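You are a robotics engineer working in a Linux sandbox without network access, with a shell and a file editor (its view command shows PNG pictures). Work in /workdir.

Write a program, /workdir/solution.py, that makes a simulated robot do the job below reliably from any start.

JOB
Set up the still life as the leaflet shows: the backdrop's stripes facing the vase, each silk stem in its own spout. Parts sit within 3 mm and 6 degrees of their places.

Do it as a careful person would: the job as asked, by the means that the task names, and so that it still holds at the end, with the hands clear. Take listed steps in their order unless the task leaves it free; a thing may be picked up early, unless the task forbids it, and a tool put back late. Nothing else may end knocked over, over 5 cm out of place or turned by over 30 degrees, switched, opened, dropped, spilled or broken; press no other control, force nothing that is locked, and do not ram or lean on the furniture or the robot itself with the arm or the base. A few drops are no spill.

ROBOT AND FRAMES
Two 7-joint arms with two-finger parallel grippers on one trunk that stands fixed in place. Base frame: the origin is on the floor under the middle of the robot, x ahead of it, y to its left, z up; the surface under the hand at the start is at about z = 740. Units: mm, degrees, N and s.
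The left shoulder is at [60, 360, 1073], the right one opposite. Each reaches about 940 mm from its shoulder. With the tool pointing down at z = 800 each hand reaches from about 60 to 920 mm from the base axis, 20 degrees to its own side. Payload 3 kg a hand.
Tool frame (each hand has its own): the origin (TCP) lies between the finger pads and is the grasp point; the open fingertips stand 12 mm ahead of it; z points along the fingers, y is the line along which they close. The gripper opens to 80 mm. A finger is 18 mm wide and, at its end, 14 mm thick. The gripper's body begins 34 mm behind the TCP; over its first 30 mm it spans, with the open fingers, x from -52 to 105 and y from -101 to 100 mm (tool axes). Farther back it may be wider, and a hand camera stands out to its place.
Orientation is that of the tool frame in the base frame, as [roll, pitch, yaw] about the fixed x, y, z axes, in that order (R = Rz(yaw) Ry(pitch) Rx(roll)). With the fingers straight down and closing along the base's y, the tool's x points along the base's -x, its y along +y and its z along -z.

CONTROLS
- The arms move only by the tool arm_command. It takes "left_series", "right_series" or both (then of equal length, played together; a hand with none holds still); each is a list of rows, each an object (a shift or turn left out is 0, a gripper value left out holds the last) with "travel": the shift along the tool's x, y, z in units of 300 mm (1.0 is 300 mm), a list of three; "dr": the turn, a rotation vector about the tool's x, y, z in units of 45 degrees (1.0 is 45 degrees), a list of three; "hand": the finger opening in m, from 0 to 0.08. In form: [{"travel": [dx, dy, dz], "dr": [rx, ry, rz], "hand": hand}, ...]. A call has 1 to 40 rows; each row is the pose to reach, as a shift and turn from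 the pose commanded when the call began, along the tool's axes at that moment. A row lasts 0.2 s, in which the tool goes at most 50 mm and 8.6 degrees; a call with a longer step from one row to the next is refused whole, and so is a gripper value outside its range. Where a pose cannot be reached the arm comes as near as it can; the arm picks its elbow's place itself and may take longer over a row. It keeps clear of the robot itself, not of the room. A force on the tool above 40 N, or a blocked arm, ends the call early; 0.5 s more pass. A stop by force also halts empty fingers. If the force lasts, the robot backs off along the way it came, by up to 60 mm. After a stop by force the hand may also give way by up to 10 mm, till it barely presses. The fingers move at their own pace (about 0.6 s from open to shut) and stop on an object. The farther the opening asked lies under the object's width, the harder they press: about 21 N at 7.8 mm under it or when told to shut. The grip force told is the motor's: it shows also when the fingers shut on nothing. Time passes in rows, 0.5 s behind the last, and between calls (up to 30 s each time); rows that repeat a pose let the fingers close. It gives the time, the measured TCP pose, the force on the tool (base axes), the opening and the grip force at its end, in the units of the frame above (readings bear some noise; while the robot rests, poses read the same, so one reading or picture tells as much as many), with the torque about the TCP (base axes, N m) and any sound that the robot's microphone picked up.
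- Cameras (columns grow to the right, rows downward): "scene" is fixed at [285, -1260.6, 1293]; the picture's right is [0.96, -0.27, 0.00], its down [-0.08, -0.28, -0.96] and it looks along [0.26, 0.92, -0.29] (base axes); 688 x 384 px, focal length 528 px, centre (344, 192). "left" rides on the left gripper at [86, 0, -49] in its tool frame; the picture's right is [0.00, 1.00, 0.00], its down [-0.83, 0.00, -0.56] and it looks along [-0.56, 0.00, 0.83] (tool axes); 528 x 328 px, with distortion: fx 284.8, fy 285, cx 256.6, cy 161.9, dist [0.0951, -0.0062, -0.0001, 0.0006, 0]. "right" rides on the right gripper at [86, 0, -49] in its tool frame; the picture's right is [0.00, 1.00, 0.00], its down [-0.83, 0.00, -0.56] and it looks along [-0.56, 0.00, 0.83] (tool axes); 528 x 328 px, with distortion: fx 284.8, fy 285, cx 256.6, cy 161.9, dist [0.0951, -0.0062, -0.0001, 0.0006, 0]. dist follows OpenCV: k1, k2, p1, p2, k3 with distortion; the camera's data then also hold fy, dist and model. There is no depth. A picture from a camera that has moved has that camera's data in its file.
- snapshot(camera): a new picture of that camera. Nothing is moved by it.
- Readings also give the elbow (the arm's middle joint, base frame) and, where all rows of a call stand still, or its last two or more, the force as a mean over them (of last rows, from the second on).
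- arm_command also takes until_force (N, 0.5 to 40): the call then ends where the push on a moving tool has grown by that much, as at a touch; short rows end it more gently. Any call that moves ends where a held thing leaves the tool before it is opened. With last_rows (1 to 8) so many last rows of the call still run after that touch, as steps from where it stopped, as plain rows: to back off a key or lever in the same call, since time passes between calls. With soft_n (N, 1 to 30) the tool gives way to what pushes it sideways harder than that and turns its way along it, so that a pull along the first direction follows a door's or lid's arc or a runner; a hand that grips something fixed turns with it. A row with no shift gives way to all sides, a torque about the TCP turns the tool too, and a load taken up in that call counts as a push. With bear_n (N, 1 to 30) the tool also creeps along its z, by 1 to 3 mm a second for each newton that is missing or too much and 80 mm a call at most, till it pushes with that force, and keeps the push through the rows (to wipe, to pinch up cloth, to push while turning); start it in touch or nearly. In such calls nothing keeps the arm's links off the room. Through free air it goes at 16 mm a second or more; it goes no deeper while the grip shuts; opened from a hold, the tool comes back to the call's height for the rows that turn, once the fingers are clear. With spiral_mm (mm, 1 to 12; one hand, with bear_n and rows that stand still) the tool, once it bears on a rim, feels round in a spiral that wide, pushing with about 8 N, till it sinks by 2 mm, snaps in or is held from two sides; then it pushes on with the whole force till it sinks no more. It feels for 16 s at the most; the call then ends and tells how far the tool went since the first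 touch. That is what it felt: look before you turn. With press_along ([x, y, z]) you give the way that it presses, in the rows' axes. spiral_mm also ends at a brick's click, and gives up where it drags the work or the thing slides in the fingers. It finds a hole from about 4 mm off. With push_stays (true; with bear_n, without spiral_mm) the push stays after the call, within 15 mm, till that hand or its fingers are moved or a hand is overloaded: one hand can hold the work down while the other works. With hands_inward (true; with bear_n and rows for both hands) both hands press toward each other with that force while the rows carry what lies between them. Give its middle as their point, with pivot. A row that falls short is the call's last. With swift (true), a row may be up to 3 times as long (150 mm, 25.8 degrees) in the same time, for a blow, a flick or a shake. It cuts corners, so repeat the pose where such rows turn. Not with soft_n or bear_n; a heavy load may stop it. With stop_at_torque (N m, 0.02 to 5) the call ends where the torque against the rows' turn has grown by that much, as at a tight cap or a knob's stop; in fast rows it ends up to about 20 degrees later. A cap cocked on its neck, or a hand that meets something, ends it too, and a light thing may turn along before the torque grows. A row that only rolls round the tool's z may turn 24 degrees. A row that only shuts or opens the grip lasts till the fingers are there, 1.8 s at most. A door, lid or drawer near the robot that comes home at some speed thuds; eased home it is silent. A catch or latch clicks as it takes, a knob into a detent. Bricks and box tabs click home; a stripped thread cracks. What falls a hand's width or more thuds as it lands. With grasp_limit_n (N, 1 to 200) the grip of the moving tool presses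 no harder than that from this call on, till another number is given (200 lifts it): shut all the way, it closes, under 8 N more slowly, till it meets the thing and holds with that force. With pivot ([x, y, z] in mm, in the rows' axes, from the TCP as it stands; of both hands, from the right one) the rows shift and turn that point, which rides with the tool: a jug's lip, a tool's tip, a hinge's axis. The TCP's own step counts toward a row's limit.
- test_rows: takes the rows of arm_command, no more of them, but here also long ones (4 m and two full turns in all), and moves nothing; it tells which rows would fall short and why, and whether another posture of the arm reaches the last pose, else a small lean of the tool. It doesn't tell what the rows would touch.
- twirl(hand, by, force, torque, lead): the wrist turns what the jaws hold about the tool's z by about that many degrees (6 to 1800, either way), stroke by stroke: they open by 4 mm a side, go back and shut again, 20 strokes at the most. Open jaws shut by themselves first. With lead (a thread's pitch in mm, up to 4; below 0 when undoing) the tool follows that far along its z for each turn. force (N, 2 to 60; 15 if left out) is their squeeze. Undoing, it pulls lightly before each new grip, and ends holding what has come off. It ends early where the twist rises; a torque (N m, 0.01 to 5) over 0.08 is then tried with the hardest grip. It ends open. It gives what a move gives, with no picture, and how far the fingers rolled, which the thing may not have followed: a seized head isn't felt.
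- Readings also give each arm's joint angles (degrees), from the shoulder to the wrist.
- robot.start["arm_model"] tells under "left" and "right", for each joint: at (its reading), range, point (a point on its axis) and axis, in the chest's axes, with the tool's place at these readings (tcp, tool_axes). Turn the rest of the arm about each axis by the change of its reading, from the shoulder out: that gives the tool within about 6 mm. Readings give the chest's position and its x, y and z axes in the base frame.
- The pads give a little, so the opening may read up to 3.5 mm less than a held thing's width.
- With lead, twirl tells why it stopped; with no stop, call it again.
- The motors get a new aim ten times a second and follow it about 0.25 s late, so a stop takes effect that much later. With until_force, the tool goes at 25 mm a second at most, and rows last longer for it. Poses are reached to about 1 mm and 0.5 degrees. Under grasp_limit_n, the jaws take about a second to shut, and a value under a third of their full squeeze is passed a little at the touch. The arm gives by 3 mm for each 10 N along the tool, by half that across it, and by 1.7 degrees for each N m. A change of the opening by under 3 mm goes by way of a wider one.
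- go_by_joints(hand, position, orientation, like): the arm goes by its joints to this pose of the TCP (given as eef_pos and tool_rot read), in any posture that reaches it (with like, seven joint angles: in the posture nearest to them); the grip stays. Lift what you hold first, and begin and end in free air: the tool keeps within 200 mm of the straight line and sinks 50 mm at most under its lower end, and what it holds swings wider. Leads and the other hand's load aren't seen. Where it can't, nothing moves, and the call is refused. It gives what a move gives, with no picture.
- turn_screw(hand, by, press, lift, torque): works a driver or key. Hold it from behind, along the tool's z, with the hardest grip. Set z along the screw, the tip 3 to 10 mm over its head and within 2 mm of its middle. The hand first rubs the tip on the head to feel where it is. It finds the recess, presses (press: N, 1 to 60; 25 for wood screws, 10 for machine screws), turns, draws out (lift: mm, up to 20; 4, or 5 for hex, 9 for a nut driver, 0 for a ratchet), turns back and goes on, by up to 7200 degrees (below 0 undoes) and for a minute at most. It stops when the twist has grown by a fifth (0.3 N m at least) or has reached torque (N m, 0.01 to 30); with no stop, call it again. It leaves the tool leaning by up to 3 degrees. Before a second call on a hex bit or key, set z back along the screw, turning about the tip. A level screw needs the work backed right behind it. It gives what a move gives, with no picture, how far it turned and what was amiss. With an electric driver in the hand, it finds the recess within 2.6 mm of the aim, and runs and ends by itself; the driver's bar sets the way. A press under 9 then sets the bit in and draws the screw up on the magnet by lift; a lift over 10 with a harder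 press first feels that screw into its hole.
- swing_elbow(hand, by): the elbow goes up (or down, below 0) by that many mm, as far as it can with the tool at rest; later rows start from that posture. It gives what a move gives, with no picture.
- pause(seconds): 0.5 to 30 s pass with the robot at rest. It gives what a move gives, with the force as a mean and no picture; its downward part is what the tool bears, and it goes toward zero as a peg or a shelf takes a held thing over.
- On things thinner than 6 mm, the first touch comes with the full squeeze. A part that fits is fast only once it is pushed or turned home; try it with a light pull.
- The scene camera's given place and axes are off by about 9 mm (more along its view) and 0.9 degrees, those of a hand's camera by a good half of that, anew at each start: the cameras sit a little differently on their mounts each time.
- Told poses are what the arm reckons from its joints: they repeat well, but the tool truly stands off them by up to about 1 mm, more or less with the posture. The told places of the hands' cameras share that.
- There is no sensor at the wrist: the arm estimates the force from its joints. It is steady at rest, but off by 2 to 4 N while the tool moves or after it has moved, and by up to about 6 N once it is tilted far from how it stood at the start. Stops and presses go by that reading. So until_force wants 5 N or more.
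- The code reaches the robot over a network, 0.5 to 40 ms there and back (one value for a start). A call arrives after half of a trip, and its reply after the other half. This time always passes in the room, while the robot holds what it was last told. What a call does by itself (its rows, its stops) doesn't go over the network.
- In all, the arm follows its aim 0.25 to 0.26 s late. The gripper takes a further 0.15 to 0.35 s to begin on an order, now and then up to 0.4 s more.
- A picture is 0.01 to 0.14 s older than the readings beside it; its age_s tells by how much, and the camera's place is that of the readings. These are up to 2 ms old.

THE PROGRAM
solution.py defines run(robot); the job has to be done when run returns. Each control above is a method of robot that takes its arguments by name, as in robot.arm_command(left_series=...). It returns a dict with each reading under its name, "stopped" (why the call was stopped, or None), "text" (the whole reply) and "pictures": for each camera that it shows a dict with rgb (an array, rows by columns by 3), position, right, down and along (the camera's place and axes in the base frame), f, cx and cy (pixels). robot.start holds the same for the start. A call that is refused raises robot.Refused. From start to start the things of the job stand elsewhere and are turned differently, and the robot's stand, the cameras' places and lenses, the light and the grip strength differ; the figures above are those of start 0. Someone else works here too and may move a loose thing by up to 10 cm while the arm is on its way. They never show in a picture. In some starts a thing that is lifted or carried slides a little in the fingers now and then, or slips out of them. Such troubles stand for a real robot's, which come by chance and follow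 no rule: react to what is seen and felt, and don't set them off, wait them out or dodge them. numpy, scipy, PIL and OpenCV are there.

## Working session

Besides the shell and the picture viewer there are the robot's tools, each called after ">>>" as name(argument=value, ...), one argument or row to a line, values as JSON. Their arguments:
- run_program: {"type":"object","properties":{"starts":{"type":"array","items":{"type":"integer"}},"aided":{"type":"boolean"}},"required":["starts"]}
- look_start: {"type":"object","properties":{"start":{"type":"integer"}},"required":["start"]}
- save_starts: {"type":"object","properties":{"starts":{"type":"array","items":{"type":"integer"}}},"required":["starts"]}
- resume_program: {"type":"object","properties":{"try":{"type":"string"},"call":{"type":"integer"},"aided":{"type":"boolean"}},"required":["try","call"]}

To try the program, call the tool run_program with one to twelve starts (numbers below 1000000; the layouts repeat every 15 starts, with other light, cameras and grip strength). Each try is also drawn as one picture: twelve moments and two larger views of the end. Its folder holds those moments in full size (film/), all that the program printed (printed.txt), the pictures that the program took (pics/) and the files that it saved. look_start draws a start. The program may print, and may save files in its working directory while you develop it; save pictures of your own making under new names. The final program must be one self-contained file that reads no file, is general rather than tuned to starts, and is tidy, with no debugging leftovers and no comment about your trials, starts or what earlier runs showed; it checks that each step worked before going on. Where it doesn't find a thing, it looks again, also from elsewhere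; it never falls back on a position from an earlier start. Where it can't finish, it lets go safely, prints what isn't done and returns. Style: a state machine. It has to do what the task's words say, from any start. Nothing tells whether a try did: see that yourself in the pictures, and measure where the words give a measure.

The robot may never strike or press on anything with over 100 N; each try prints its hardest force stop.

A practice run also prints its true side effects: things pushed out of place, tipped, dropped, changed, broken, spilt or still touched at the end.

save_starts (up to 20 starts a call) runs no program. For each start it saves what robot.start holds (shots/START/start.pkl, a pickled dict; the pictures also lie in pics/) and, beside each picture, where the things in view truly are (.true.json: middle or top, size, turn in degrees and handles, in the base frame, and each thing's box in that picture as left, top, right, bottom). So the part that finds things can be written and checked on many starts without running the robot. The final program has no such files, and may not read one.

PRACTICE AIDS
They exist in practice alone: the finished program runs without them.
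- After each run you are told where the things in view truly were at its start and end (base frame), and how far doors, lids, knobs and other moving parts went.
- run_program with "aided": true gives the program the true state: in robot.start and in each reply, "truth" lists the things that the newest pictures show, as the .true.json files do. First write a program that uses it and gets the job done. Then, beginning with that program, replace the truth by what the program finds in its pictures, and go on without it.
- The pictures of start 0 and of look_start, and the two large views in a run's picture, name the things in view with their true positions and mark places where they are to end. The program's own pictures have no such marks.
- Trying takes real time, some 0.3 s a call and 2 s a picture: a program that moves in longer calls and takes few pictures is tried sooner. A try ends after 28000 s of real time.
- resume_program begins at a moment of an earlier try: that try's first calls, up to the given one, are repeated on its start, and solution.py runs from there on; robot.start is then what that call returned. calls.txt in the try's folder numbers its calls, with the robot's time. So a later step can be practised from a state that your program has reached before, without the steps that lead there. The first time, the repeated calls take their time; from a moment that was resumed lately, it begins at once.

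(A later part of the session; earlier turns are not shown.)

```bash
cd /workdir/dev; cat src/a_head.py src/b_arm.py
```

```text
"""Sets up the still life in the leaflet's order: backdrop, vase, lid, rose, daisy, poppy, fern, sprig.

Units are mm, degrees and N. A pose is a 4 x 4 matrix in the base frame.
"""
import itertools

import cv2
import numpy as np
from scipy.ndimage import map_coordinates
from scipy.spatial.distance import cdist
from scipy.spatial.transform import Rotation

X, Y, Z = np.eye(3)
HANDS = ("left", "right")


class Trouble(Exception):
    """A step did not work out."""


# ---------------------------------------------------------------- geometry

def norm(v):
    return np.linalg.norm(v, axis=-1)


def unit(v):
    v = np.asarray(v, float)
    return v / np.maximum(norm(v), 1e-9)[..., None]


def turn(axis, deg):
    """Rotation matrices about one unit axis, for an angle or an array of angles."""
    x, y, z = axis
    k = np.array([[0, -z, y], [z, 0, -x], [-y, x, 0.0]])
    a = np.radians(deg)[..., None, None] if np.ndim(deg) else np.radians(deg)
    return np.eye(3) + np.sin(a) * k + (1 - np.cos(a)) * (k @ k)


def from_rotvec(v):
    return Rotation.from_rotvec(v, degrees=True).as_matrix()


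def rotvec(R):
    return Rotation.from_matrix(R[:3, :3]).as_rotvec(degrees=True)


def pose(p=(0, 0, 0), R=np.eye(3)):
    T = np.eye(4)
    T[:3, :3], T[:3, 3] = R, p
    return T


def inv(T):
    return np.linalg.inv(T)


def apply(T, points):
    return np.asarray(points, float) @ T[:3, :3].T + T[:3, 3]


def shifted(T, by):
    return pose(T[:3, 3] + by, T[:3, :3])


def axes(z, x):
    """The rotation with this z axis and its x axis as near to x as can be."""
    z = unit(z)
    x = unit(x - z * np.dot(x, z))
    return np.c_[x, np.cross(z, x), z]


def angle(a, b):
    return np.degrees(np.arccos(np.clip(np.sum(unit(a) * unit(b), -1), -1, 1)))


def gap(A, B):
    """Distance and angle between two poses."""
    return norm(A[:3, 3] - B[:3, 3]), norm(rotvec(A[:3, :3].T @ B[:3, :3]))


def between(A, B, s):
    return pose(A[:3, 3] + s * (B[:3, 3] - A[:3, 3]), A[:3, :3] @ from_rotvec(s * rotvec(inv(A) @ B)))


def line(a, b, step):
    a, b = np.asarray(a, float), np.asarray(b, float)
    return np.linspace(a, b, max(2, int(np.ceil(norm(b - a) / step)) + 1))


def oval(rx, ry, z, n=32):
    a = np.linspace(0, 2 * np.pi, n, endpoint=False)
    return np.c_[rx * np.cos(a), ry * np.sin(a), np.full(n, float(z))]


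def corners(low, high):
    return np.array(list(itertools.product(*zip(low, high))), float)


def lattice(low, high, step):
    spans = [np.linspace(a, b, int(np.ceil((b - a) / step)) + 1) for a, b in zip(low, high)]
    return np.stack(np.meshgrid(*spans, indexing="ij"), -1).reshape(-1, len(spans))


# ---------------------------------------------------------------- the arms

def angle_about(axis, a, b):
    a = a - (a @ axis)[..., None] * axis
    b = b - (b @ axis)[..., None] * axis
    return np.degrees(np.arctan2(np.cross(a, b) @ axis, (a * b).sum(-1)))


def two_turns(w1, w2, a, b):
    """Both pairs of angles with turn(w1, t1) turn(w2, t2) a = b, for axes square to each other."""
    a = a + 0 * b
    u, v = b @ w1, a @ w2
    rest = (b * b).sum(-1) - u * u - v * v
    side = np.sqrt(np.where(rest >= 0, rest, np.nan))
    for sign in (1, -1):
        mid = u[..., None] * w1 + v[..., None] * w2 + sign * side[..., None] * np.cross(w1, w2)
        yield angle_about(w1, mid, b), angle_about(w2, a, mid)


class Chain:
    """The joints of one arm, kept as they stand when all read zero."""

    # Balls round the links: link, place from the shoulder (y to the inner side), radius.
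    BALLS = np.array([
        (0, 0, 0, -290, 105), (0, 0, 0, -190, 75), (0, 0, 0, -100, 70), (0, 0, 55, 0, 72), (0, 0, -55, 0, 72),
        (1, 0, 0, 90, 70), (1, 0, 0, 160, 64), (2, 10, 0, 230, 66), (2, 82, 52, 316, 64), (2, 82, -52, 316, 64),
        (3, 30, 0, 380, 68), (3, 0, 0, 440, 62), (4, 0, 15, 500, 60), (4, 0, 55, 560, 50), (4, 0, 75, 620, 45),
        (4, 0, 68, 700, 58), (5, 0, 0, 700, 58), (5, -45, 0, 700, 56), (5, -88, 0, 680, 52), (5, -88, 0, 725, 50)])

    def __init__(self, model, chest):
        self.limits = np.array(model["range"])
        self.axis = unit(np.array(model["axis"]) @ chest[:3, :3].T)
        self.point = apply(chest, model["point"])
        tool = chest @ pose(model["tcp"], axes(model["tool_axes"][2], np.array(model["tool_axes"][0])))
        R, t = self.links(-np.array(model["at"]))
        self.axis = np.einsum("kij,kj->ki", R, self.axis)
        self.point = np.einsum("kij,kj->ki", R, self.point) + t
        self.tool = pose(t[6], R[6]) @ tool
        self.ball_link = self.BALLS[:, 0].astype(int)
        self.ball_place = self.point[0] + self.BALLS[:, 1:4] * [1, -np.sign(self.point[0, 1]), 1]

    def links(self, q):
        q = np.asarray(q, float)
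        R, t, Rs, ts = np.eye(3), np.zeros(3), [], []
        for k in range(7):
            S = turn(self.axis[k], q[..., k])
            t = t + (R @ (self.point[k] - S @ self.point[k])[..., None])[..., 0]
            R = R @ S
            Rs.append(R), ts.append(t)
        return np.stack(Rs, -3), np.stack(ts, -2)

    def place(self, q):
        """The tool's place and axes and the middles of the balls, for rows of joint angles."""
        R, t = self.links(q)
        balls = np.einsum("nkij,kj->nki", R[:, self.ball_link], self.ball_place) + t[:, self.ball_link]
        return R[:, 6] @ self.tool[:3, 3] + t[:, 6], R[:, 6] @ self.tool[:3, :3], balls

    def tool_at(self, q):
        p, R, _ = self.place(np.array([q]))
        return pose(p[0], R[0])

    def slack(self, q):
        """Degrees left to the nearest joint stop or to the stretched arm."""
        ends = np.minimum(q - self.limits[:, 0], self.limits[:, 1] - q).min(-1)
        return np.minimum(ends, q[..., 3] - 33)

    def postures(self, T, last=None):
        """All joint angles that put the tool at T, for a range of angles of the last joint."""
        w, c = self.axis, self.point
        q7 = np.arange(*self.limits[6], 3.0) if last is None else last
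        whole = T @ inv(self.tool)
        R6 = whole[:3, :3] @ turn(w[6], -q7)
        wrist = apply(whole, c[6]) + R6 @ (c[4] - c[6])
        a, b = c[4] - c[3], c[0] - c[3]
        cos = (a @ a + b @ b - norm(wrist - c[0]) ** 2) / (2 * norm(a) * norm(b))
        q4 = (angle_about(w[3], a, b) - np.degrees(np.arccos(np.where(abs(cos) < 1, cos, np.nan)))) % 360
        R4 = turn(w[3], q4)
        from_wrist = np.einsum("kji,kj->ki", R6, c[0] - wrist)
        from_forearm = np.einsum("kji,j->ki", R4, b) - a
        found = []
        for q5, q6 in two_turns(w[4], w[5], from_wrist, from_forearm):
            R3 = R6 @ turn(w[5], -q6) @ turn(w[4], -q5) @ R4.transpose(0, 2, 1)
            for q1, q2 in two_turns(w[0], w[1], w[2], R3 @ w[2]):
                rest = turn(w[1], -q2) @ turn(w[0], -q1) @ R3
                found.append(np.c_[q1, q2, angle_about(w[2], w[1], rest @ w[1]), q4, q5, q6, q7])
        q = np.concatenate(found)
        q = q[np.isfinite(q).all(1)]
        return q[self.slack(q) > 4]

    def follow(self, q, T):
        """The posture at T that the arm slides into from q, or None."""
        p, R, _ = self.place(np.array([q]))
        for _ in range(8):
            Rs, ts = self.links(q)
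            axis = np.einsum("kij,kj->ki", Rs, self.axis)
            arm = p[0] - np.einsum("kij,kj->ki", Rs, self.point) - ts
            J = np.r_[np.radians(np.cross(axis, arm)).T, 5 * axis.T]
            error = np.r_[T[:3, 3] - p[0], 5 * rotvec(T[:3, :3] @ R[0].T)]
            if norm(error) < 0.5:
                return q if self.slack(q) > 3 else None
            q = q + np.clip(J.T @ np.linalg.solve(J @ J.T + 0.02 * np.eye(6), error), -12, 12)
            p, R, _ = self.place(np.array([q]))
        return None


def balls(points, radius):
    points = np.reshape(points, (-1, 3))
    return np.c_[points, np.full(len(points), float(radius))]


NOTHING = np.zeros((0, 4))
PALM = np.concatenate([
    balls(lattice((0, -81, -100), (0, 81, -54), 23), 21), balls(lattice((-12, -78, -40), (12, 78, -40), 24), 6),
    balls(lattice((-40, -6, -74), (-40, 6, -54), 20), 14), balls(line((35, 0, -92), (75, 0, -74), 15), 9),
    balls((93, 0, -66), 22), balls([(0, 0, -122), (0, 0, -155)], 46), balls([(0, 68, -135), (0, -68, -135)], 26)])
FINGER = np.concatenate([balls(lattice((-5.3, 4, -4), (5.3, 10, 8), 6), 4),
                         balls([(0, 10, -11), (0, 14, -19), (0, 16, -28)], 10)])
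TOOL_DOWN = axes(-Z, -X)
CAMERA = pose((86, 0, -49), axes((-0.5625, 0, 0.8268), Y))


def hand_balls(opening, load=NOTHING):
    finger = FINGER + [0, opening / 2, 0, 0]
    return np.concatenate([PALM, finger, finger * [1, -1, 1, 1], load])


def block(T, low, high, rounding=0.0):
    """An obstacle: a box in the frame T, grown all round by rounding."""
    low, high = np.array(low, float), np.array(high, float)
    return T @ pose((low + high) / 2), (high - low) / 2, rounding


class Space:
    """What an arm has to keep clear of: blocks, and balls for the other arm."""

    def __init__(self, blocks, others=NOTHING):
        self.blocks, self.others = list(blocks), others
        self.axes = np.concatenate([b[0][:3, :3] for b in blocks], axis=1).astype(np.float32)
        self.offsets = np.concatenate([b[0][:3, 3] @ b[0][:3, :3] for b in blocks]).astype(np.float32)
        self.halves = np.concatenate([b[1] for b in blocks]).astype(np.float32)
        self.rounding = np.array([b[2] for b in blocks], np.float32)

    def distance(self, points, spare=0.0):
        """From each point to the nearest thing; the other arm counts as spare mm nearer."""
        flat = points.reshape(-1, 3).astype(np.float32)
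        d = np.abs(flat @ self.axes - self.offsets) - self.halves
        x, y, z = d[:, 0::3], d[:, 1::3], d[:, 2::3]
        outside = np.sqrt(np.maximum(x, 0) ** 2 + np.maximum(y, 0) ** 2 + np.maximum(z, 0) ** 2)
        d = (outside + np.minimum(np.maximum(np.maximum(x, y), z), 0) - self.rounding).min(1)
        if len(self.others):
            d = np.minimum(d, (cdist(flat, self.others[:, :3]) - self.others[:, 3]).min(1) - spare)
        return d.reshape(points.shape[:-1])

    def hand_room(self, poses, hand):
        poses = np.reshape(poses, (-1, 4, 4))
        points = hand[:, :3] @ poses[:, :3, :3].transpose(0, 2, 1) + poses[:, None, :3, 3]
        return (self.distance(points, 15) - hand[:, 3]).min(1)

    def sees(self, eye, targets, short=25):
        """The share of the targets with nothing between them and the eye."""
        targets = np.reshape(targets, (-1, 3))
        ends = targets + unit(eye - targets) * short
        points = eye + np.linspace(0, 1, 60)[:, None, None] * (ends - eye)
        return float(np.mean(self.distance(points).min(0) > 1.5))


class Arm:
    """One arm with its hand and camera: its readings, its planning and its moves."""

    WEIGHTS = np.array([1.5, 1.5, 1.2, 1.2, 0.7, 0.7, 0.4])

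    def __init__(self, robot, name, readings):
        self.robot, self.name, self.readings = robot, name, readings
        chest = pose(readings["chest position"], np.array(readings["chest axes"]).T)
        self.chain = Chain(robot.start["arm_model"][name], chest)
        self.mount, self.white = np.eye(4), np.ones(3)
        self.load = NOTHING
        self.settled, self.aim = True, self.T
        self.random = np.random.default_rng(0)

    @property
    def T(self):
        R = Rotation.from_euler("xyz", self.readings[self.name + "_tool_rot"], degrees=True).as_matrix()
        return pose(self.readings[self.name + "_eef_pos"], R)

    @property
    def q(self):
        return np.array(self.readings[self.name + "_joint angles"])

    @property
    def opening(self):
        return self.readings[self.name + "_opening"]

    @property
    def hand(self):
        return hand_balls(self.opening, self.load)

    def body(self, q=None, hand=None):
        """Balls round the whole arm."""
        hand = self.hand if hand is None else hand
        p, R, links = self.chain.place(np.array([self.q if q is None else q]))
        return np.r_[np.c_[links[0], Chain.BALLS[:, 4]], np.c_[hand[:, :3] @ R[0].T + p[0], hand[:, 3]]]

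    def link_room(self, q, space):
        """How far the links keep from the room, and the hand from its own upper arm."""
        p, R, links = self.chain.place(q)
        radii = Chain.BALLS[:, 4]
        room = (space.distance(links[:, 5:], 15) - radii[5:]).min(1)
        tips = np.array([(0, 85, -75), (0, -85, -75), (93, 0, -66), (0, 0, 0)]) @ R.transpose(0, 2, 1) + p[:, None]
        own = norm(tips[:, :, None] - links[:, None, :16]) - radii[:16] - 35
        wrist = norm(links[:, 15:, None] - links[:, None, :6]) - radii[:6] - 70
        return np.minimum(room, np.minimum(own.min((1, 2)), wrist.min((1, 2))))

    def room(self, q, space, hand):
        p, R, _ = self.chain.place(q)
        points = hand[:, :3] @ R.transpose(0, 2, 1) + p[:, None]
        return np.minimum(self.link_room(q, space), (space.distance(points, 15) - hand[:, 3]).min(1))

    def posture(self, poses, space, near=None, margin=12):
        """The best postures for going through these poses in straight lines, and their cost."""
        q = self.chain.postures(poses[0])
        if not len(q):
            return None
        near = self.q if near is None else near
        room = self.link_room(q, space)
        wrist_line = np.maximum(0, 14 - abs(q[:, 5])) * np.maximum(0, 1 - abs(abs(q[:, 4]) - 90) / 40)
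        cost = (0.25 * norm((q - near) * self.WEIGHTS) + 2.5 * np.maximum(0, 25 - self.chain.slack(q))
                + np.maximum(0, 50 - room) + 0.15 * abs(q[:, 2]) + 0.1 * abs(q[:, 0]) + 2 * wrist_line)
        tried = []
        for k in np.argsort(cost):
            if room[k] < margin or any(norm(q[k] - other) < 25 for other in tried):
                continue
            tried.append(q[k])
            path = self.trace(q[k], poses)
            if path is not None and self.link_room(path, space).min() > margin - 4:
                return path, cost[k] + 2 * max(0, 15 - self.chain.slack(path).min())
            if len(tried) > 3:
                break
        return None

    def trace(self, q, poses):
        path = [q]
        for A, B in zip(poses, poses[1:]):
            distance, turned = gap(A, B)
            for s in np.linspace(0, 1, int(max(distance / 40, turned / 12)) + 2)[1:]:
                q = self.chain.follow(path[-1], between(A, B, s))
                if q is None or abs(q - path[-1]).max() > 28:
                    return None
                path.append(q)

    def route(self, goal, space):
        """Postures to go through by the joints, as far from everything as can be found."""
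        hand, start = self.hand, self.q
        ends = np.array([start, goal])
        tight = self.room(ends, space, hand)

        def free(a, b, margin):
            q = np.linspace(a, b, int(norm((b - a) * self.WEIGHTS) / 2.5) + 2)
            away = norm((q[:, None] - ends) * self.WEIGHTS)
            need = np.minimum(margin, (tight - 3 + 0.8 * away).min(1))
            return all((self.room(q[k::4], space, hand) > need[k::4]).all() for k in range(min(4, len(q))))

        for margin, tries in ((35, 120), (22, 400), (12, 700)):
            path = ends if free(start, goal, margin) else self.grow(ends, lambda a, b: free(a, b, margin), tries)
            if path is not None:
                short = [0]
                while short[-1] < len(path) - 1:
                    later = range(len(path) - 1, short[-1], -1)
                    short.append(next(k for k in later if k == short[-1] + 1 or free(path[short[-1]], path[k], margin)))
                return [path[k] for k in short[1:]]
        return None

    def grow(self, ends, free, tries):
        """Grows a tree of free joint moves from either end till the two meet."""
        trees = [[(end, None)] for end in ends]
        for tree in trees:
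            T = self.chain.tool_at(tree[0][0])
            for by in (70 * Z, 140 * Z - 30 * X, 240 * Z - 70 * X, -80 * T[:3, 2], 60 * Z - 140 * T[:3, 2]):
                path = self.trace(tree[0][0], [T, shifted(T, by)])
                if path is not None and free(path[0], path[-1]):
                    tree.append((path[-1], 0))
        pairs = sorted(itertools.product(*(range(len(tree)) for tree in trees)), key=sum)[1:]
        low, high = self.chain.limits.T + [[8], [-8]]
        for k in range(tries):
            if pairs:
                meeting = pairs.pop(0)
            else:
                one, other = trees[k % 2], trees[1 - k % 2]
                aim = ends[0] + self.random.random() * (ends[1] - ends[0]) + self.random.normal(0, 15 + k / 12, 7)
                aim = np.clip(aim, np.maximum(low, [-999, -999, -999, 42, -999, -999, -999]), high)
                parent = np.argmin([norm((q - aim) * self.WEIGHTS) for q, _ in one])
                step = aim - one[parent][0]
                q = one[parent][0] + step * min(1, 45 / norm(step * self.WEIGHTS))
                if not free(one[parent][0], q):
                    continue
                one.append((q, parent))
                meeting = (len(one) - 1, np.argmin([norm((x - q) * self.WEIGHTS) for x, _ in other]))[::1 - 2 * (k % 2)]
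            if free(trees[0][meeting[0]][0], trees[1][meeting[1]][0]):
                halves = [[], []]
                for half, tree, node in zip(halves, trees, meeting):
                    while node is not None:
                        half.append(tree[node][0])
                        node = tree[node][1]
                return halves[0][::-1] + halves[1]
        return None

    def note(self, reply):
        self.readings.update({k: v for k, v in reply.items() if k != "pictures"})
        return reply.get("stopped")

    def travel(self, route, T):
        """Goes through free air along a route that ends at the pose T."""
        for q in route[:-1]:
            self.swing(q, self.chain.tool_at(q))
        self.swing(route[-1], T)

    def swing(self, q, T, splits=3):
        start = self.q
        if abs(q - start).max() < 0.3:
            return
        try:
            orientation = Rotation.from_matrix(T[:3, :3]).as_euler("xyz", degrees=True)
            stopped = self.note(self.robot.go_by_joints(
                hand=self.name, position=T[:3, 3].tolist(), orientation=orientation.tolist(), like=q.tolist()))
        except self.robot.Refused as why:
            if not splits:
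                raise Trouble(f"the {self.name} arm refuses a move: {why}")
            middle = (start + q) / 2
            self.swing(middle, self.chain.tool_at(middle), splits - 1)
            return self.swing(q, T, splits - 1)
        self.settled, self.aim = False, self.T if stopped else T
        if stopped or gap(self.T, T)[0] > 10:
            raise Trouble(f"the {self.name} arm was stopped on its way: {stopped}")

    def slide(self, *poses, speed=100, opening=None, hold=0, **options):
        """Moves the tool through poses in straight lines; returns why it was stopped, if it was."""
        back, rows = inv(self.aim), []
        for A, B in zip((self.aim,) + poses, poses):
            distance, turned = gap(A, B)
            count = int(np.ceil(max(distance / (0.2 * speed), turned / min(7.5, 0.06 * speed), 1)))
            rows += [back @ between(A, B, (k + 1) / count) for k in range(count)]
        while len(rows) + hold > 40:
            rows = rows[::-2][::-1]
        rows = [{"travel": (T[:3, 3] / 300).tolist(), "dr": (rotvec(T) / 45).tolist()} for T in rows + rows[-1:] * hold]
        if opening is not None:
            rows[0]["hand"] = float(np.clip(opening, 0, 80)) / 1000
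        stopped = self.note(self.robot.arm_command(**{self.name + "_series": rows}, **options))
        self.settled, self.aim = hold >= 3, self.T if stopped else poses[-1]
        return stopped

    def grip(self, opening, **options):
        self.slide(self.aim, opening=opening, hold=4, **options)
        return self.opening

    def settle(self):
        if not self.settled:
            self.note(self.robot.pause(seconds=0.5))
            self.settled = True

    def look(self, blocks, spheres):
        """A picture from the hand at rest, without what these things and its own fingers cover."""
        self.settle()
        view = View(self.robot.snapshot(camera=self.name)["pictures"][self.name], self.mount, self.white)
        view.cover(blocks, spheres)
        for side in (1, -1):
            for low, high in (((-10, -1, -7), (10, 16, 13)), ((-11, 4, -40), (11, 28, -5))):
                view.hide(apply(self.T, (corners(low, high) + Y * self.opening / 2) * [1, side, 1]), 4)
        return view
```

```bash
cd /workdir/dev; cat src/c_view.py
```

```text
# ---------------------------------------------------------------- pictures and model fitting

def ramp(x, zero, one):
    return np.clip((x - zero) / (one - zero), 0, 1)


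class View:
    """One picture with its camera. Colours are balanced so that the stage is neutral."""

    def __init__(self, picture, mount=np.eye(4), white=np.ones(3)):
        self.raw = picture["rgb"].astype(np.float32)
        self.white = np.asarray(white, np.float32)
        self.told = pose(picture["position"], axes(picture["along"], np.array(picture["right"], float)))
        self.T = self.told @ mount
        self.f = np.array([picture["f"], picture.get("fy", picture["f"])])
        self.centre = np.array([picture["cx"], picture["cy"]])
        self.dist = np.array(picture.get("dist", np.zeros(5)), float)
        self.size = np.array(self.raw.shape[1::-1])
        self.open_to = np.full(self.raw.shape[:2], 1e4, np.float32)
        self.channels = {}

    @property
    def eye(self):
        return self.T[:3, 3]

    def depth(self, points):
        return (points - self.eye) @ self.T[:3, 2]

    def project(self, points):
        c = (np.asarray(points, float) - self.eye) @ self.T[:3, :3]
        z = np.maximum(c[..., 2], 1.0)
        x, y = c[..., 0] / z, c[..., 1] / z
        r = np.minimum(x * x + y * y, 2.0)
        k1, k2, p1, p2, k3 = self.dist
        g = 1 + r * (k1 + r * (k2 + r * k3))
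        bent = [x * g + 2 * p1 * x * y + p2 * (r + 2 * x * x), y * g + p1 * (r + 2 * y * y) + 2 * p2 * x * y]
        return np.stack(bent, -1) * self.f + self.centre

    def rays(self, pixels):
        K = np.array([[self.f[0], 0, self.centre[0]], [0, self.f[1], self.centre[1]], [0, 0, 1]])
        flat = cv2.undistortPoints(np.asarray(pixels, float).reshape(-1, 1, 2), K, self.dist).reshape(-1, 2)
        return unit(np.c_[flat, np.ones(len(flat))] @ self.T[:3, :3].T)

    def on_level(self, pixels, z):
        d = self.rays(pixels)
        return self.eye + d * ((z - self.eye[2]) / np.minimum(d[:, 2], -1e-3))[:, None]

    def at(self, image, pixels):
        return map_coordinates(image, [pixels[..., 1], pixels[..., 0]], order=1, mode="nearest")

    def shows(self, pixels, depth):
        """Which points lie in the picture with no known thing before them."""
        inside = ((pixels >= 2) & (pixels < self.size - 3)).all(-1) & (depth > 30)
        i = np.where(inside[..., None], pixels + 0.5, 0).astype(int)
        return inside & (self.open_to[i[..., 1], i[..., 0]] > depth)

    def sample(self, image, points):
        """The picture's values at these points, and which of them are in view."""
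        pixels = self.project(points)
        i = np.clip(pixels + 0.5, 0, self.size - 1).astype(int)
        return image[i[..., 1], i[..., 0]], self.shows(pixels, self.depth(points))

    def hide(self, points, border=2, beyond=0.0):
        """Leaves out what a convex thing covers, from a depth on."""
        points = points[self.depth(points) > 5]
        if len(points) > 2:
            mask = np.zeros(self.open_to.shape, np.uint8)
            hull = cv2.convexHull(np.clip(self.project(points), -3000, 3000).astype(np.int32))
            cv2.polylines(cv2.fillConvexPoly(mask, hull, 1), [hull], True, 1, 2 * border + 1)
            np.minimum(self.open_to, beyond, out=self.open_to, where=mask > 0)

    def cover(self, blocks, spheres):
        """Notes how far the view is open before it meets these blocks and balls."""
        rays = self.rays(lattice((0, 0), self.size - 1, 3))
        reach = np.full(len(rays), 1e4)
        for T, half, _ in blocks:
            start, way = apply(inv(T), self.eye), rays @ T[:3, :3] + 1e-9
            one, two = (-half - start) / way, (half - start) / way
            enter, leave = np.minimum(one, two).max(1), np.maximum(one, two).min(1)
            reach = np.where((enter < leave) & (enter > 0), np.minimum(reach, enter + 14), reach)
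        reach = (reach * (rays @ self.T[:3, 2])).reshape(-(-(self.size[0] - 1) // 3) + 1, -1).T
        self.open_to = cv2.resize(cv2.dilate(reach.astype(np.float32), None), tuple(self.size))
        depth = self.depth(spheres[:, :3])
        for k in np.nonzero(depth > spheres[:, 3] + 10)[0]:
            middle = np.clip(self.project(spheres[k, :3]), -3000, 3000).astype(int)
            mask = cv2.circle(np.zeros(self.open_to.shape, np.uint8), middle.tolist(),
                              int(self.f[0] * spheres[k, 3] / depth[k] + 2), 1, -1)
            np.minimum(self.open_to, depth[k] - spheres[k, 3], out=self.open_to, where=mask > 0)

    def channel(self, name):
        """A picture of how much each pixel has of one colour, little changed by shade."""
        if name not in self.channels:
            r, g, b = cv2.GaussianBlur(self.raw / self.white, (0, 0), 0.6).transpose(2, 0, 1)
            total = r + g + b + 30
            pale = 0.3 * np.log(np.minimum(np.minimum(r, g), b) + 20)
            self.channels[name] = {
                "dark": lambda: -0.3 * np.log(total),
                "white": lambda: pale - np.median(pale),
                "blue": lambda: (b - (r + g) / 2) / total,
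                "green": lambda: (g - np.maximum(r, b)) / total,
                "yellow": lambda: (np.minimum(r, g) - b) / total,
                "red": lambda: (r - g) / total,
                "pink": lambda: (b - g) / total,
                "stalk": lambda: ramp(cv2.dilate(self.channel("green"), None), 0.01, 0.045),
                "glaze": lambda: ramp(self.channel("blue"), 0.08, 0.16),
                "rose": lambda: ramp(self.channel("red"), 0.14, 0.22) * ramp(self.channel("pink"), -0.04, 0.0),
                "poppy": lambda: ramp(self.channel("red"), 0.17, 0.25) * ramp(self.channel("pink"), -0.03, -0.07),
                "daisy": lambda: ramp(cv2.dilate(self.channel("yellow"), None), 0.14, 0.22),
                "fern": lambda: self.channel("stalk") * ramp(self.channel("yellow"), 0.12, 0.06),
                "sprig": lambda: ramp(self.channel("green"), -0.01, 0.02) * ramp(self.channel("yellow"), 0.08, 0.15),
            }[name]()
        return self.channels[name]


class Shape:
    """A part's looks: convex pieces whose outline shows in one colour, and marks on it.

    A mark is (points, colour, width, facing): a band of that width, or with width 0 an edge
    with the colour on its left as seen from the side it faces.
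    """

    def __init__(self, pieces, colour, marks=(), step=4.0):
        self.pieces, self.colour, self.marks, self.step = pieces, colour, marks, step

    def outline(self, view, T):
        """Points on the outline, with the outward direction in the picture."""
        hulls, found = [], []
        for piece in self.pieces:
            points = apply(T, piece)
            pixels = view.project(points)
            order = cv2.convexHull(pixels.astype(np.float32), returnPoints=False)[:, 0]
            ring = points[np.r_[order, order[0]]]
            hulls.append(np.cross(ring[:-1] - view.eye, ring[1:] - view.eye))
            run = np.r_[0, np.cumsum(norm(np.diff(ring, axis=0)))]
            stops = np.arange(self.step / 2, run[-1], self.step)
            k = np.searchsorted(run, stops) - 1
            along = unit(ring[k + 1] - ring[k])
            found.append((ring[k] + along * (stops - run[k])[:, None], along))
        points, along = (np.concatenate(x) for x in zip(*found))
        sight = points - view.eye
        beside = sight + 0.4 * unit(np.cross(along, sight))
        covered = np.any([(beside @ planes.T > 0).all(1) for planes in hulls], axis=0)
        return points[~covered], -along[~covered]

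    def features(self, view, T):
        if self.pieces:
            yield (*self.outline(view, T), self.colour, 0)
        for points, colour, width, facing in self.marks:
            points, along = apply(T, points[0]), points[1] @ T[:3, :3].T
            seen = unit(view.eye - points) @ (T[:3, :3] @ facing) > 0.2
            yield points[seen], along[seen], colour, width


class Rod(Shape):
    """A green stem along z between two heights, with some leaf blades. Its ends count if they are its true ends."""

    def __init__(self, low, high, tip=False, neck=False, blades=()):
        super().__init__(blades, "green", step=3)
        self.heights = np.arange(low + 2, high - 1, 2.0)
        self.ends = [(low, -1)] * tip + [(high, 1)] * neck

    def features(self, view, T):
        axis = T[:3, 2]
        middles = T[:3, 3] + self.heights[:, None] * axis
        side = STEM_RADIUS * unit(np.cross(axis, middles - view.eye))
        points, along = [middles + side, middles - side], [axis + 0 * side, -axis + 0 * side]
        for height, outward in self.ends:
            sight = unit(T[:3, 3] + height * axis - view.eye)
            side = unit(np.cross(axis, sight))
            if outward < 0 or sight @ axis > -0.35:
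                rim = 1.6 * np.sign(sight @ axis) * np.cross(side, axis) * (outward < 0)
                points.append(T[:3, 3] + height * axis + rim + np.linspace(-0.6, 0.6, 4)[:, None] * side)
                along.append(np.tile(-outward * side, (4, 1)))
        yield np.concatenate(points), np.concatenate(along), "green", 0
        yield from super().features(view, T)


def curve(*strands):
    """Points along some polylines, with their directions."""
    return (np.concatenate([(s[1:] + s[:-1]) / 2 for s in strands]),
            np.concatenate([unit(np.diff(s, axis=0)) for s in strands]))


def loop(points):
    return np.r_[points, points[:1]]


def feel_edges(view, points, along, colour, width, reach):
    """Looks across each model point for its edge or band, up to reach pixels away.

    Returns the points in view, the pixels' change across the edge per mm, the offsets and strengths.
    """
    pixels = view.project(points)
    seen = view.shows(pixels, view.depth(points))
    points, along, pixels = points[seen], along[seen], pixels[seen]
    tangent = unit(view.project(points + 0.1 * along) - pixels)
    normal = np.c_[-tangent[:, 1], tangent[:, 0]]
    slope = np.stack([((view.project(points + 0.1 * e) - pixels) * normal).sum(1) for e in np.eye(3)], 1) / 0.1
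    steps = np.arange(-reach - 0.5, reach + 0.6, 0.5)
    spots = pixels[:, None] + steps[None, :, None] * normal[:, None]
    image = view.channel(colour)

    def profile(offset):
        at = spots + (normal * np.reshape(offset, (-1, 1)))[:, None]
        return sum(view.at(image, at + s * tangent[:, None]) for s in (-1, 0, 1)) / 3

    if width:
        half = np.maximum(width / 2 * norm(slope), 0.9)
        fall, rise = profile(half - 1) - profile(half + 1), profile(1 - half) - profile(-half - 1)
        response = (fall + rise) / 2 - 0.25 * abs(fall - rise)
    else:
        response = profile(-1) - profile(1)
    response = response * view.shows(spots, view.depth(points)[:, None] - 30 * (view.depth(points)[:, None] > 90))
    best = np.argmax((response * (1 - 0.4 * (steps / (reach + 0.5)) ** 2))[:, 1:-1], 1) + 1
    a, b, c = (response[np.arange(len(points)), best + k] for k in (-1, 0, 1))
    bend = np.minimum(a + c - 2 * b, -1e-9)
    offset = steps[best] + 0.5 * np.clip((a - c) / (2 * bend), -1, 1)
    return points, slope, offset, np.maximum(b, 0)


def measure(shape, T, view, reach):
    found = [feel_edges(view, *feature, reach) for feature in shape.features(view, T)]
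    weights = [np.minimum(f[3] / max(np.quantile(f[3], 0.5), 0.008), 1) ** 2 if len(f[3]) else f[3] for f in found]
    points, slope, offset, _ = (np.concatenate(x) for x in zip(*found))
    return points, slope, offset, np.concatenate(weights)


def fit(shape, T, views, spread, reaches=(8, 5, 3, 2, 2), wobble=0.0, mount=None):
    """Moves a shape from T onto its edges in the views; returns its pose and the share of edges met.

    spread: how far it may be off, along and about its own axes. wobble: how far each camera may be
    off its told place; the views are corrected. mount: how far all may be off alike on their mount.
    """
    sway = [wobble] * 3 + [wobble / 6] * 3
    sigma = np.maximum(np.r_[spread, np.zeros(6) if mount is None else mount, sway * len(views)], 1e-4)
    x = np.zeros(len(sigma))
    start, placed, share = T, [v.T for v in views], 0.0
    for reach in reaches:
        rows, offsets, weights = [], [], []
        for k, view in enumerate(views):
            points, slope, offset, weight = measure(shape, T, view, reach)
            J = np.zeros((len(points), len(x)))
            for first, frame, sign in ((0, T, 1), (6, view.T, -1), (12 + 6 * k, view.T, -1)):
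                J[:, first:first + 3] = sign * slope @ frame[:3, :3]
                J[:, first + 3:first + 6] = sign * np.radians(np.cross(points - frame[:3, 3], slope) @ frame[:3, :3])
            rows.append(J), offsets.append(offset), weights.append(weight)
        J, offset, weight = np.concatenate(rows), np.concatenate(offsets), np.concatenate(weights)
        if len(J) < 8:
            return T, 0.0
        step = np.zeros(len(x))
        for scale in np.geomspace(reach, reach / 5, 5):
            w = weight / (1 + ((offset - J @ step) / scale) ** 2) ** 2 / (0.5 + scale) ** 2
            step = np.linalg.solve((J.T * w) @ J + np.diag(sigma ** -2.0), (J.T * w) @ offset - x / sigma ** 2)
        x += step
        moves = [pose(m[:3], from_rotvec(m[3:])) for m in x.reshape(-1, 6)]
        T = start @ moves[0]
        for view, before, move in zip(views, placed, moves[2:]):
            view.T = before @ moves[1] @ move
        share = float(np.mean((abs(offset - J @ step) < 1.0) & (weight > 0.15)))
    if mount is not None:
        return T, share, moves[1]
    return T, share



def evidence(views, poses, probes):
    """For each pose, how well the colours at its probe points bear it out. A probe is (points, colour, weight)."""
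    poses, score = np.asarray(poses), 0
    for points, colour, weight in probes:
        places = points @ poses[:, :3, :3].transpose(0, 2, 1) + poses[:, None, :3, 3]
        middles = places.mean(1)
        total, count = np.zeros(places.shape[:2]), np.zeros(places.shape[:2])
        for view in views:
            near = (abs(view.project(middles) - view.centre) < view.size / 2 + 90).all(1)
            values, seen = view.sample(view.channel(colour), places[near])
            total[near] += values * seen
            count[near] += seen
        score = score + weight * (total / (count + 0.5)).mean(1)
    return score


def peaks(poses, scores, count, apart):
    """The best poses that keep apart from each other."""
    scores, best = scores.copy(), []
    while len(best) < count and scores.max() > 0:
        best.append(poses[np.argmax(scores)])
        scores[norm(poses[:, :3, 3] - best[-1][:3, 3]) < apart] = 0
    return best


def spread_out(frame, low, high, step, yaws=(0,)):
    """Upright poses all over a box."""
    places = lattice(low, high, step)
    poses = np.repeat(np.array([pose(R=turn(Z, yaw)) for yaw in yaws])[:, None], len(places), 1)
    poses[:, :, :3, 3] = places
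    return frame @ poses.reshape(-1, 4, 4)
```

```bash
cd /workdir/dev; cat src/d_parts.py src/e_find.py
```

```text
# ---------------------------------------------------------------- the parts

# The stage's frame: the middle of its top, x toward the slot, y to the left, z up.
STAGE_HEIGHT = 768.0
BOARD_LEVEL, TABLE_LEVEL, RAIL_TOP = -16.0, -28.0, 22.0
STEM_RADIUS = 2.2
RING = pose((-22, 0, 0))
SLOT = pose((58, 0, 0))
HOLDER = pose((-50, 343, BOARD_LEVEL), turn(Z, 90))
RACK_HOLES = np.array([(x, 225, 24) for x in (70, 10, -50, -110, -170)], float)
FURNITURE = [((-262, -502, -100), (450, 1600, TABLE_LEVEL)), ((-390, 503, -100), (450, 1600, TABLE_LEVEL)),
             ((-220, -380, -30), (120, 380, BOARD_LEVEL)), ((-75, -140, -20), (75, 140, 0)),
             ((50, -136, 0), (67, 136, RAIL_TOP)), ((-46, -40, 0), (2, 40, 5)),
             ((-200, 200, -20), (100, 250, 24)), ((-188, 331, -20), (88, 349, 8)),
             ((-120, 700, -30), (450, 1600, 70)), ((200, 750, -30), (450, 1600, 260)),
             ((445, -2000, -800), (900, 2000, 1500))]
LEAFLET_LEAN = pose(R=turn(Y, 36))
ROBOT_BASE = block(np.eye(4), (-400, -560, 0), (240, 560, 745))


def stage_shape():
    lines = []
    for side, k in itertools.product((1, -1), range(-5, 6)):
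        t = np.arange(-20, 20) * 0.17 + 0.08
        p = np.c_[45.8 + 45.5 * t, 9.9 + 44.95 * (k + side * t), 0 * t]
        plain = (abs(p[:, 0] + 14) < 56) & (abs(p[:, 1]) < 135) & (norm((p - RING[:3, 3]) / [36, 54, 1]) > 1)
        lines += [p[i:i + 2] for i in np.nonzero(plain[1:] & plain[:-1])[0]]
    return Shape([corners((-75, -140, BOARD_LEVEL), (75, 140, 0)), corners((50, -135.5, 0), (66.3, 135.5, RAIL_TOP))],
                 "white", [(curve(*lines), "dark", 1, Z),
                           (curve(line((58, -125, 21), (58, 125, 21), 6)), "dark", 4, Z),
                           (curve(loop(apply(RING, oval(24.5, 40.6, 2.6, 48)))), "dark", 6, Z)], step=6)


def card_shape():
    """The backdrop. Its frame: the middle of its lower edge, with the stripes facing -x."""
    face = [(-1.5, 130, 0), (-1.5, -130, 0), (-1.5, -130, 250), (-1.5, 130, 250), (-1.5, 130, 0)]
    edges = [line(a, b, 8) for a, b in zip(face, face[1:])]
    for y in (-92.7, -30.9, 30.9, 92.7):
        edges += [line((-1.5, y + 10.7, 4), (-1.5, y + 10.7, 246), 12), line((-1.5, y - 10.7, 246), (-1.5, y - 10.7, 4), 12)]
    return Shape([], "", [(curve(*edges), "yellow", 0, -X)])


def vase_shape():
    """Its frame: the middle of its foot, y along its length."""
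    rings = [oval(b, a, z) for z, a, b in ((0, 36, 18.5), (4, 36, 18.5), (10, 40.2, 20.2), (20, 47.2, 23.5),
                                           (30, 52.5, 26), (42, 55, 27.5), (55, 53.8, 26.8), (68, 50.6, 25),
                                           (78, 45.3, 22.2), (88, 45.1, 22))]
    return Shape([np.r_[a, b] for a, b in zip(rings, rings[1:])], "blue",
                 [(curve(loop(oval(17.9, 41.1, 88, 64))), "dark", 0, Z)], step=3)


# The lid's frame: the middle of its plug's underside, y along the row. A spout's: its mouth, z outward.
SPOUTS = {name: pose((0, side * y, z), turn(X, -side * lean)) for name, side, y, z, lean in (
    ("rose", 1, 0, 46.1, 0), ("daisy", 1, 23.5, 44.8, 18), ("poppy", -1, 23.5, 44.8, 18),
    ("fern", 1, 44.2, 40.8, 36), ("sprig", -1, 44.2, 40.8, 36))}
LID_SEAT = pose((0, 0, 80.5))


def lid_shape():
    tubes = [apply(S, np.r_[oval(6.6, 6.6, 0, 16), oval(6.6, 6.6, -35, 16)]) for S in SPOUTS.values()]
    bores = [(curve(loop(apply(S, oval(3, 3, -1.6, 10)))), "dark", 0, S[:3, 2]) for S in SPOUTS.values()]
    plate = np.r_[oval(23.4, 46.5, 7.3), oval(23.4, 46.5, 13.4)]
    return Shape([plate] + tubes, "white", bores, step=2.5)


STAGE = stage_shape()
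LEAFLET = Shape([apply(LEAFLET_LEAN, corners((0, -210, 0), (0.5, 210, 328)))], "white", step=8)
HALF_TURN = pose(R=turn(Z, 180))


class Part:
    """A loose part: its looks, its bulk as rounded boxes (low, high, rounding) and its probe points."""

    def __init__(self, shape, boxes, probes, middle):
        self.shape, self.boxes, self.probes, self.middle = shape, boxes, probes, np.array((0.0, 0, middle))
        self.balls = np.concatenate([balls(lattice(low, high, max(1.2 * r, 5 if low[:2] == high[:2] else 18)), r)
                                     for low, high, r in boxes])

    def blocks(self, T):
        return [block(T, *box) for box in self.boxes]

    def balls_at(self, T):
        return np.c_[apply(T, self.balls[:, :3]), self.balls[:, 3]]


class Stem(Part):
    """A silk stem. Its frame: its tip, z toward its head; a leaf's blade spreads along y."""

    def __init__(self, bare, length, head, probes, blades=()):
        self.bare, self.length, self.is_leaf = bare, length, bool(blades)
        probes = [(line(4 * Z, (bare - 4) * Z, 5), "stalk", 1), (line(-6 * Z, -14 * Z, 4), "stalk", -0.3), *probes]
        super().__init__(Rod(0, bare, True, not blades, blades), [((0, 0, 2), (0, 0, bare), STEM_RADIUS), *head],
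                         probes, length / 2)


def bloom(name, bare):
    head = [((0, 0, bare + 4), (0, 0, bare + 8), 4.5), ((-5.5, -5.5, bare + 22), (5.5, 5.5, bare + 22), 14)]
    points = np.r_[line((bare + 12) * Z, (bare + 30) * Z, 5), oval(11, 11, bare + 24, 6)]
    return Stem(bare, bare + 35, head, [(points, name, 1)])


def daisy():
    head = [((0, 0, 134), (0, 0, 138), 4.5), ((-14, -14, 143), (14, 14, 143), 6.5)]
    return Stem(130, 148, head, [(line(133 * Z, 141 * Z, 2), "daisy", 1), (line(136 * Z, 150 * Z, 4), "stalk", -0.3)])


def leaf(name, bare, length, outlines, boxes):
    blades = [np.array([(x, side * y, z) for y, z in outline for x in (-0.4, 0.4)])
              for outline in outlines for side in (1, -1)]
    points = np.concatenate([(blade + 2 * blade.mean(0))[::2] / 3 for blade in blades])
    return Stem(bare, length, [((0, -y, low), (0, y, high), 2.5) for y, low, high in boxes], [(points, name, 1)], blades)


def lid_probes():
    inside = np.r_[oval(15, 36, 13, 10), [apply(S, -8 * Z) for S in SPOUTS.values()]]
    return [(inside, "white", 1), (oval(40, 64, 0, 16), "white", -1)]


PARTS = {
    "backdrop": Part(card_shape(), [((0, -128, 2), (0, 128, 248), 2)], [], 125),
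    "vase": Part(vase_shape(), [((0, -18, 18), (0, 18, 24), 18), ((0, -28, 40), (0, 28, 60), 27.5),
                                ((-12, -35, 78), (12, 35, 78), 10)],
                 [(np.r_[oval(18, 44, 40, 10), oval(14, 36, 78, 8)], "glaze", 1), (oval(42, 70, 45, 16), "glaze", -0.7)], 44),
    "lid": Part(lid_shape(), [((-14, -37, 7), (14, 37, 7), 7), ((0, -26, 20), (0, 26, 30), 6.5),
                              ((0, -42, 36), (0, 42, 39), 7)], lid_probes(), 22),
    "rose": bloom("rose", 100),
    "daisy": daisy(),
    "poppy": bloom("poppy", 120),
    "sprig": leaf("sprig", 78, 155, [[(1, z), (10, z), (18, z + 5), (22, z + 14), (22, z + 23), (12, z + 21), (4, z + 13)]
                                     for z in (79, 102, 125)], [(20, 83, 150)]),
    "fern": leaf("fern", 82, 158, [[(0, 83), (10, 83.5), (19.5, 92), (12.5, 118), (6, 146), (0, 157)]],
                 [(20, 86, 108), (12, 108, 132), (5, 132, 155)]),
}
STEMS = [name for name, part in PARTS.items() if isinstance(part, Stem)]


# ---------------------------------------------------------------- finding things in pictures

def rim(low, high, step):
    """Points round a level rectangle."""
    points = lattice(low, high, step)
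    return points[np.isclose(points[:, :2], low[:2]).any(1) | np.isclose(points[:, :2], high[:2]).any(1)]


def find_stage(view):
    probes = [(rim((-66, -130, 0), (40, 130, 0), 35), "white", 1),
              (rim((-100, -165, BOARD_LEVEL), (108, 165, BOARD_LEVEL), 40), "white", -0.7),
              (apply(RING, oval(24.5, 40.6, 2.6, 16)), "white", -0.3)]
    poses = spread_out(pose((0, 0, STAGE_HEIGHT)), (480, -300, 0), (900, 300, 0), 8, (-10, 0, 10))
    for guess in peaks(poses, evidence([view], poses, probes), 4, 30):
        T, share = fit(STAGE, guess, [view], (15, 15, 6, 0.5, 0.5, 6), (12, 8, 5, 3, 2, 2))
        if share > 0.5:
            return pose((*T[:2, 3], STAGE_HEIGHT), axes(Z, T[:3, 0]))
    return None


def find_leaflet(views, stage):
    inside = np.r_[line((0, -200, 5), (0, 200, 5), 25), line((0, 204, 5), (0, 204, 120), 25)]
    probes = [(apply(LEAFLET_LEAN, inside), "white", 1),
              (np.r_[line((-9, -200, 0), (-9, 200, 0), 25), line((-4, 222, 0), (40, 222, 0), 9)], "white", -1)]
    poses = spread_out(stage, (130, -310, TABLE_LEVEL), (260, -200, TABLE_LEVEL), 5, range(-10, 11, 2))
    guess = poses[np.argmax(evidence(views, poses, probes))]
    T, share = fit(LEAFLET, guess, views, (6, 10, 0, 0, 0, 2), (6, 4, 3, 2))
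    return T if share > 0.3 else None


def views_of(views, T, part, count=5):
    """The nearest few views that show a part."""
    points = apply(T, part.balls[:, :3])
    shown = [(view.shows(view.project(points), view.depth(points)).mean(), view) for view in views]
    shown = [(norm(view.eye - points.mean(0)) / share, k, view) for k, (share, view) in enumerate(shown) if share > 0.3]
    return [view for *_, view in sorted(shown)[:count]]


def find_solid(name, views, stage, tilts):
    """The vase or the lid: first the likely places, then the best fit among its turns at each."""
    part, best = PARTS[name], (0.0, None)
    poses = spread_out(stage, (-270, -480, BOARD_LEVEL), (340, 480, BOARD_LEVEL), 12, (0, 60, 120))
    for place in peaks(poses, evidence(views, poses, part.probes), 4, 60):
        near = views_of(views, place, part)
        turns = [turn(Z, yaw) @ from_rotvec(tilt) for yaw in range(0, 180, 15) for tilt in tilts]
        poses = np.array([pose(place[:3, 3] + part.middle + by - R @ part.middle, R)
                          for R in turns for by in lattice((-10, -10, -6), (10, 10, -6), 7) + [0, 0, 3]])
        scores = evidence(near, poses, part.probes).reshape(len(turns), -1)
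        for k in np.argsort(-scores.max(1))[:4] if near else ():
            guess = poses[k * scores.shape[1] + np.argmax(scores[k])]
            T, share = fit(part.shape, guess, near, (10, 10, 10, 12, 12, 12), (10, 8, 6, 4, 3, 2, 2))
            share *= (len(near) > 1) * (evidence(near, [T], part.probes)[0] > 0.03)
            best = max(best, (share, T), key=lambda x: x[0])
        if best[0] > 0.7:
            break
    return best


def strokes(view, random):
    """Straight green strokes in a picture, each as the normal of its plane of sight and its two end rays."""
    mask = ((view.channel("green") > 0.018) & (view.open_to > 30)).astype(np.uint8)
    count, labels = cv2.connectedComponents(cv2.dilate(mask, None, iterations=2))
    pixels, labels, found = np.argwhere(mask)[:, ::-1], labels[mask > 0], []
    for label in np.nonzero(np.bincount(labels, minlength=count) > 20)[0]:
        rays = view.rays(pixels[labels == label])
        for _ in range(3):
            if len(rays) < 20:
                break
            normals = unit(np.cross(*rays[random.integers(len(rays), size=(2, 60))]))
            off = abs(rays @ normals.T) * view.f[0]
            near = off[:, np.argmax((off < 2).sum(0) * (norm(normals) > 0.5))] < 5
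            for width in (4, 4):
                _, way, normal = np.linalg.eigh(rays[near].T @ rays[near])[1].T[::-1]
                near = abs(rays @ normal) * view.f[0] < width
            run = rays[near] @ way
            if len(run) > 12 and np.ptp(run) * view.f[0] > 14:
                found.append((normal, rays[near][[np.argmin(run), np.argmax(run)]]))
            rays = rays[abs(rays @ normal) * view.f[0] > 6]
    return found


def green_lines(views, stage):
    """Lines in space along which the views agree on green: poses at their middles, z along them."""
    random = np.random.default_rng(0)
    seen = [(view, *stroke) for view in views for stroke in strokes(view, random)]
    poses = []
    for (one, n1, rays1), (two, n2, rays2) in itertools.combinations(seen, 2):
        if one is two or norm(np.cross(n1, n2)) < 0.12:
            continue
        way = unit(np.cross(n1, n2))
        ends = np.array([a.eye + rays * ((b.eye - a.eye) @ n / (rays @ n + 1e-9))[:, None]
                         for a, rays, b, n in ((one, rays1, two, n2), (two, rays2, one, n1))])
        run = np.sort(ends @ way, axis=1)
        low, high = run[:, 0].max(), run[:, 1].min()
        middle = ends[0, 0] + way * ((low + high) / 2 - ends[0, 0] @ way)
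        x, y, z = apply(inv(stage), middle)
        if high - low > 20 and np.ptp(run) < 200 and -340 < x < 440 and -520 < y < 700 and -40 < z < 250:
            poses.append(pose(middle, axes(way, -Z if abs(way[2]) < 0.95 else X)))
    if not poses:
        return []
    scores = evidence(views, poses, [(line(-25 * Z, 25 * Z, 5), "stalk", 1)])
    lines = []
    for k in np.argsort(-scores)[:200]:
        ends = apply(poses[k], [-20 * Z, 20 * Z])
        if scores[k] > 0.4 and all(norm(apply(inv(T), ends)[:, :2]).max() > 5 for T in lines):
            lines.append(poses[k])
    return lines[:24]


def find_stems(names, views, stage, known):
    """Slides each stem along the green lines, and stands it in the rack's holes, to see where it fits best."""
    lines = [T for T in green_lines(views, stage) if not any(on_stem(name, K, T[:3, 3]) for name, K in known.items())]
    offers = []
    for name in names:
        part = PARTS[name]
        rolls = range(0, 180, 30) if part.is_leaf else (0,)
        groups = [[T @ pose(R=turn(X, flip) @ turn(Z, roll)) @ pose(-s * Z) for flip in (0, 180) for roll in rolls
                   for s in np.arange(8, part.length if part.is_leaf else part.bare, 3)] for T in lines]
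        groups += [[stage @ pose(hole - 36 * Z + by, turn(Z, roll)) for roll in rolls
                    for by in lattice((-3, -3, 0), (3, 3, 0), 3)] for hole in RACK_HOLES]
        for poses in groups:
            scores = evidence(views_of(views, poses[len(poses) // 4], part, 8), poses, part.probes)
            offers.append((scores.max(), name, poses[np.argmax(scores)]))
    found = {}
    for score, name, T in sorted(offers, key=lambda offer: -offer[0]):
        part = PARTS[name]
        taken = any(on_stem(other, K, apply(T, part.middle)) for other, K in {**known, **found}.items())
        if score > 0.75 and name not in found and not taken:
            T, share = fit(part.shape, T, views_of(views, T, part), (3, 3, 3, 3, 3, 10 * part.is_leaf), (4, 3, 2, 2))
            LOG.append((name, score, share))
            if share > 0.4:
                found[name] = T
    return found


def on_stem(name, T, point):
    x, y, z = apply(inv(T), point)
    return name in STEMS and np.hypot(x, y) < 3 and 0 < z < PARTS[name].length
LOG=[]
```

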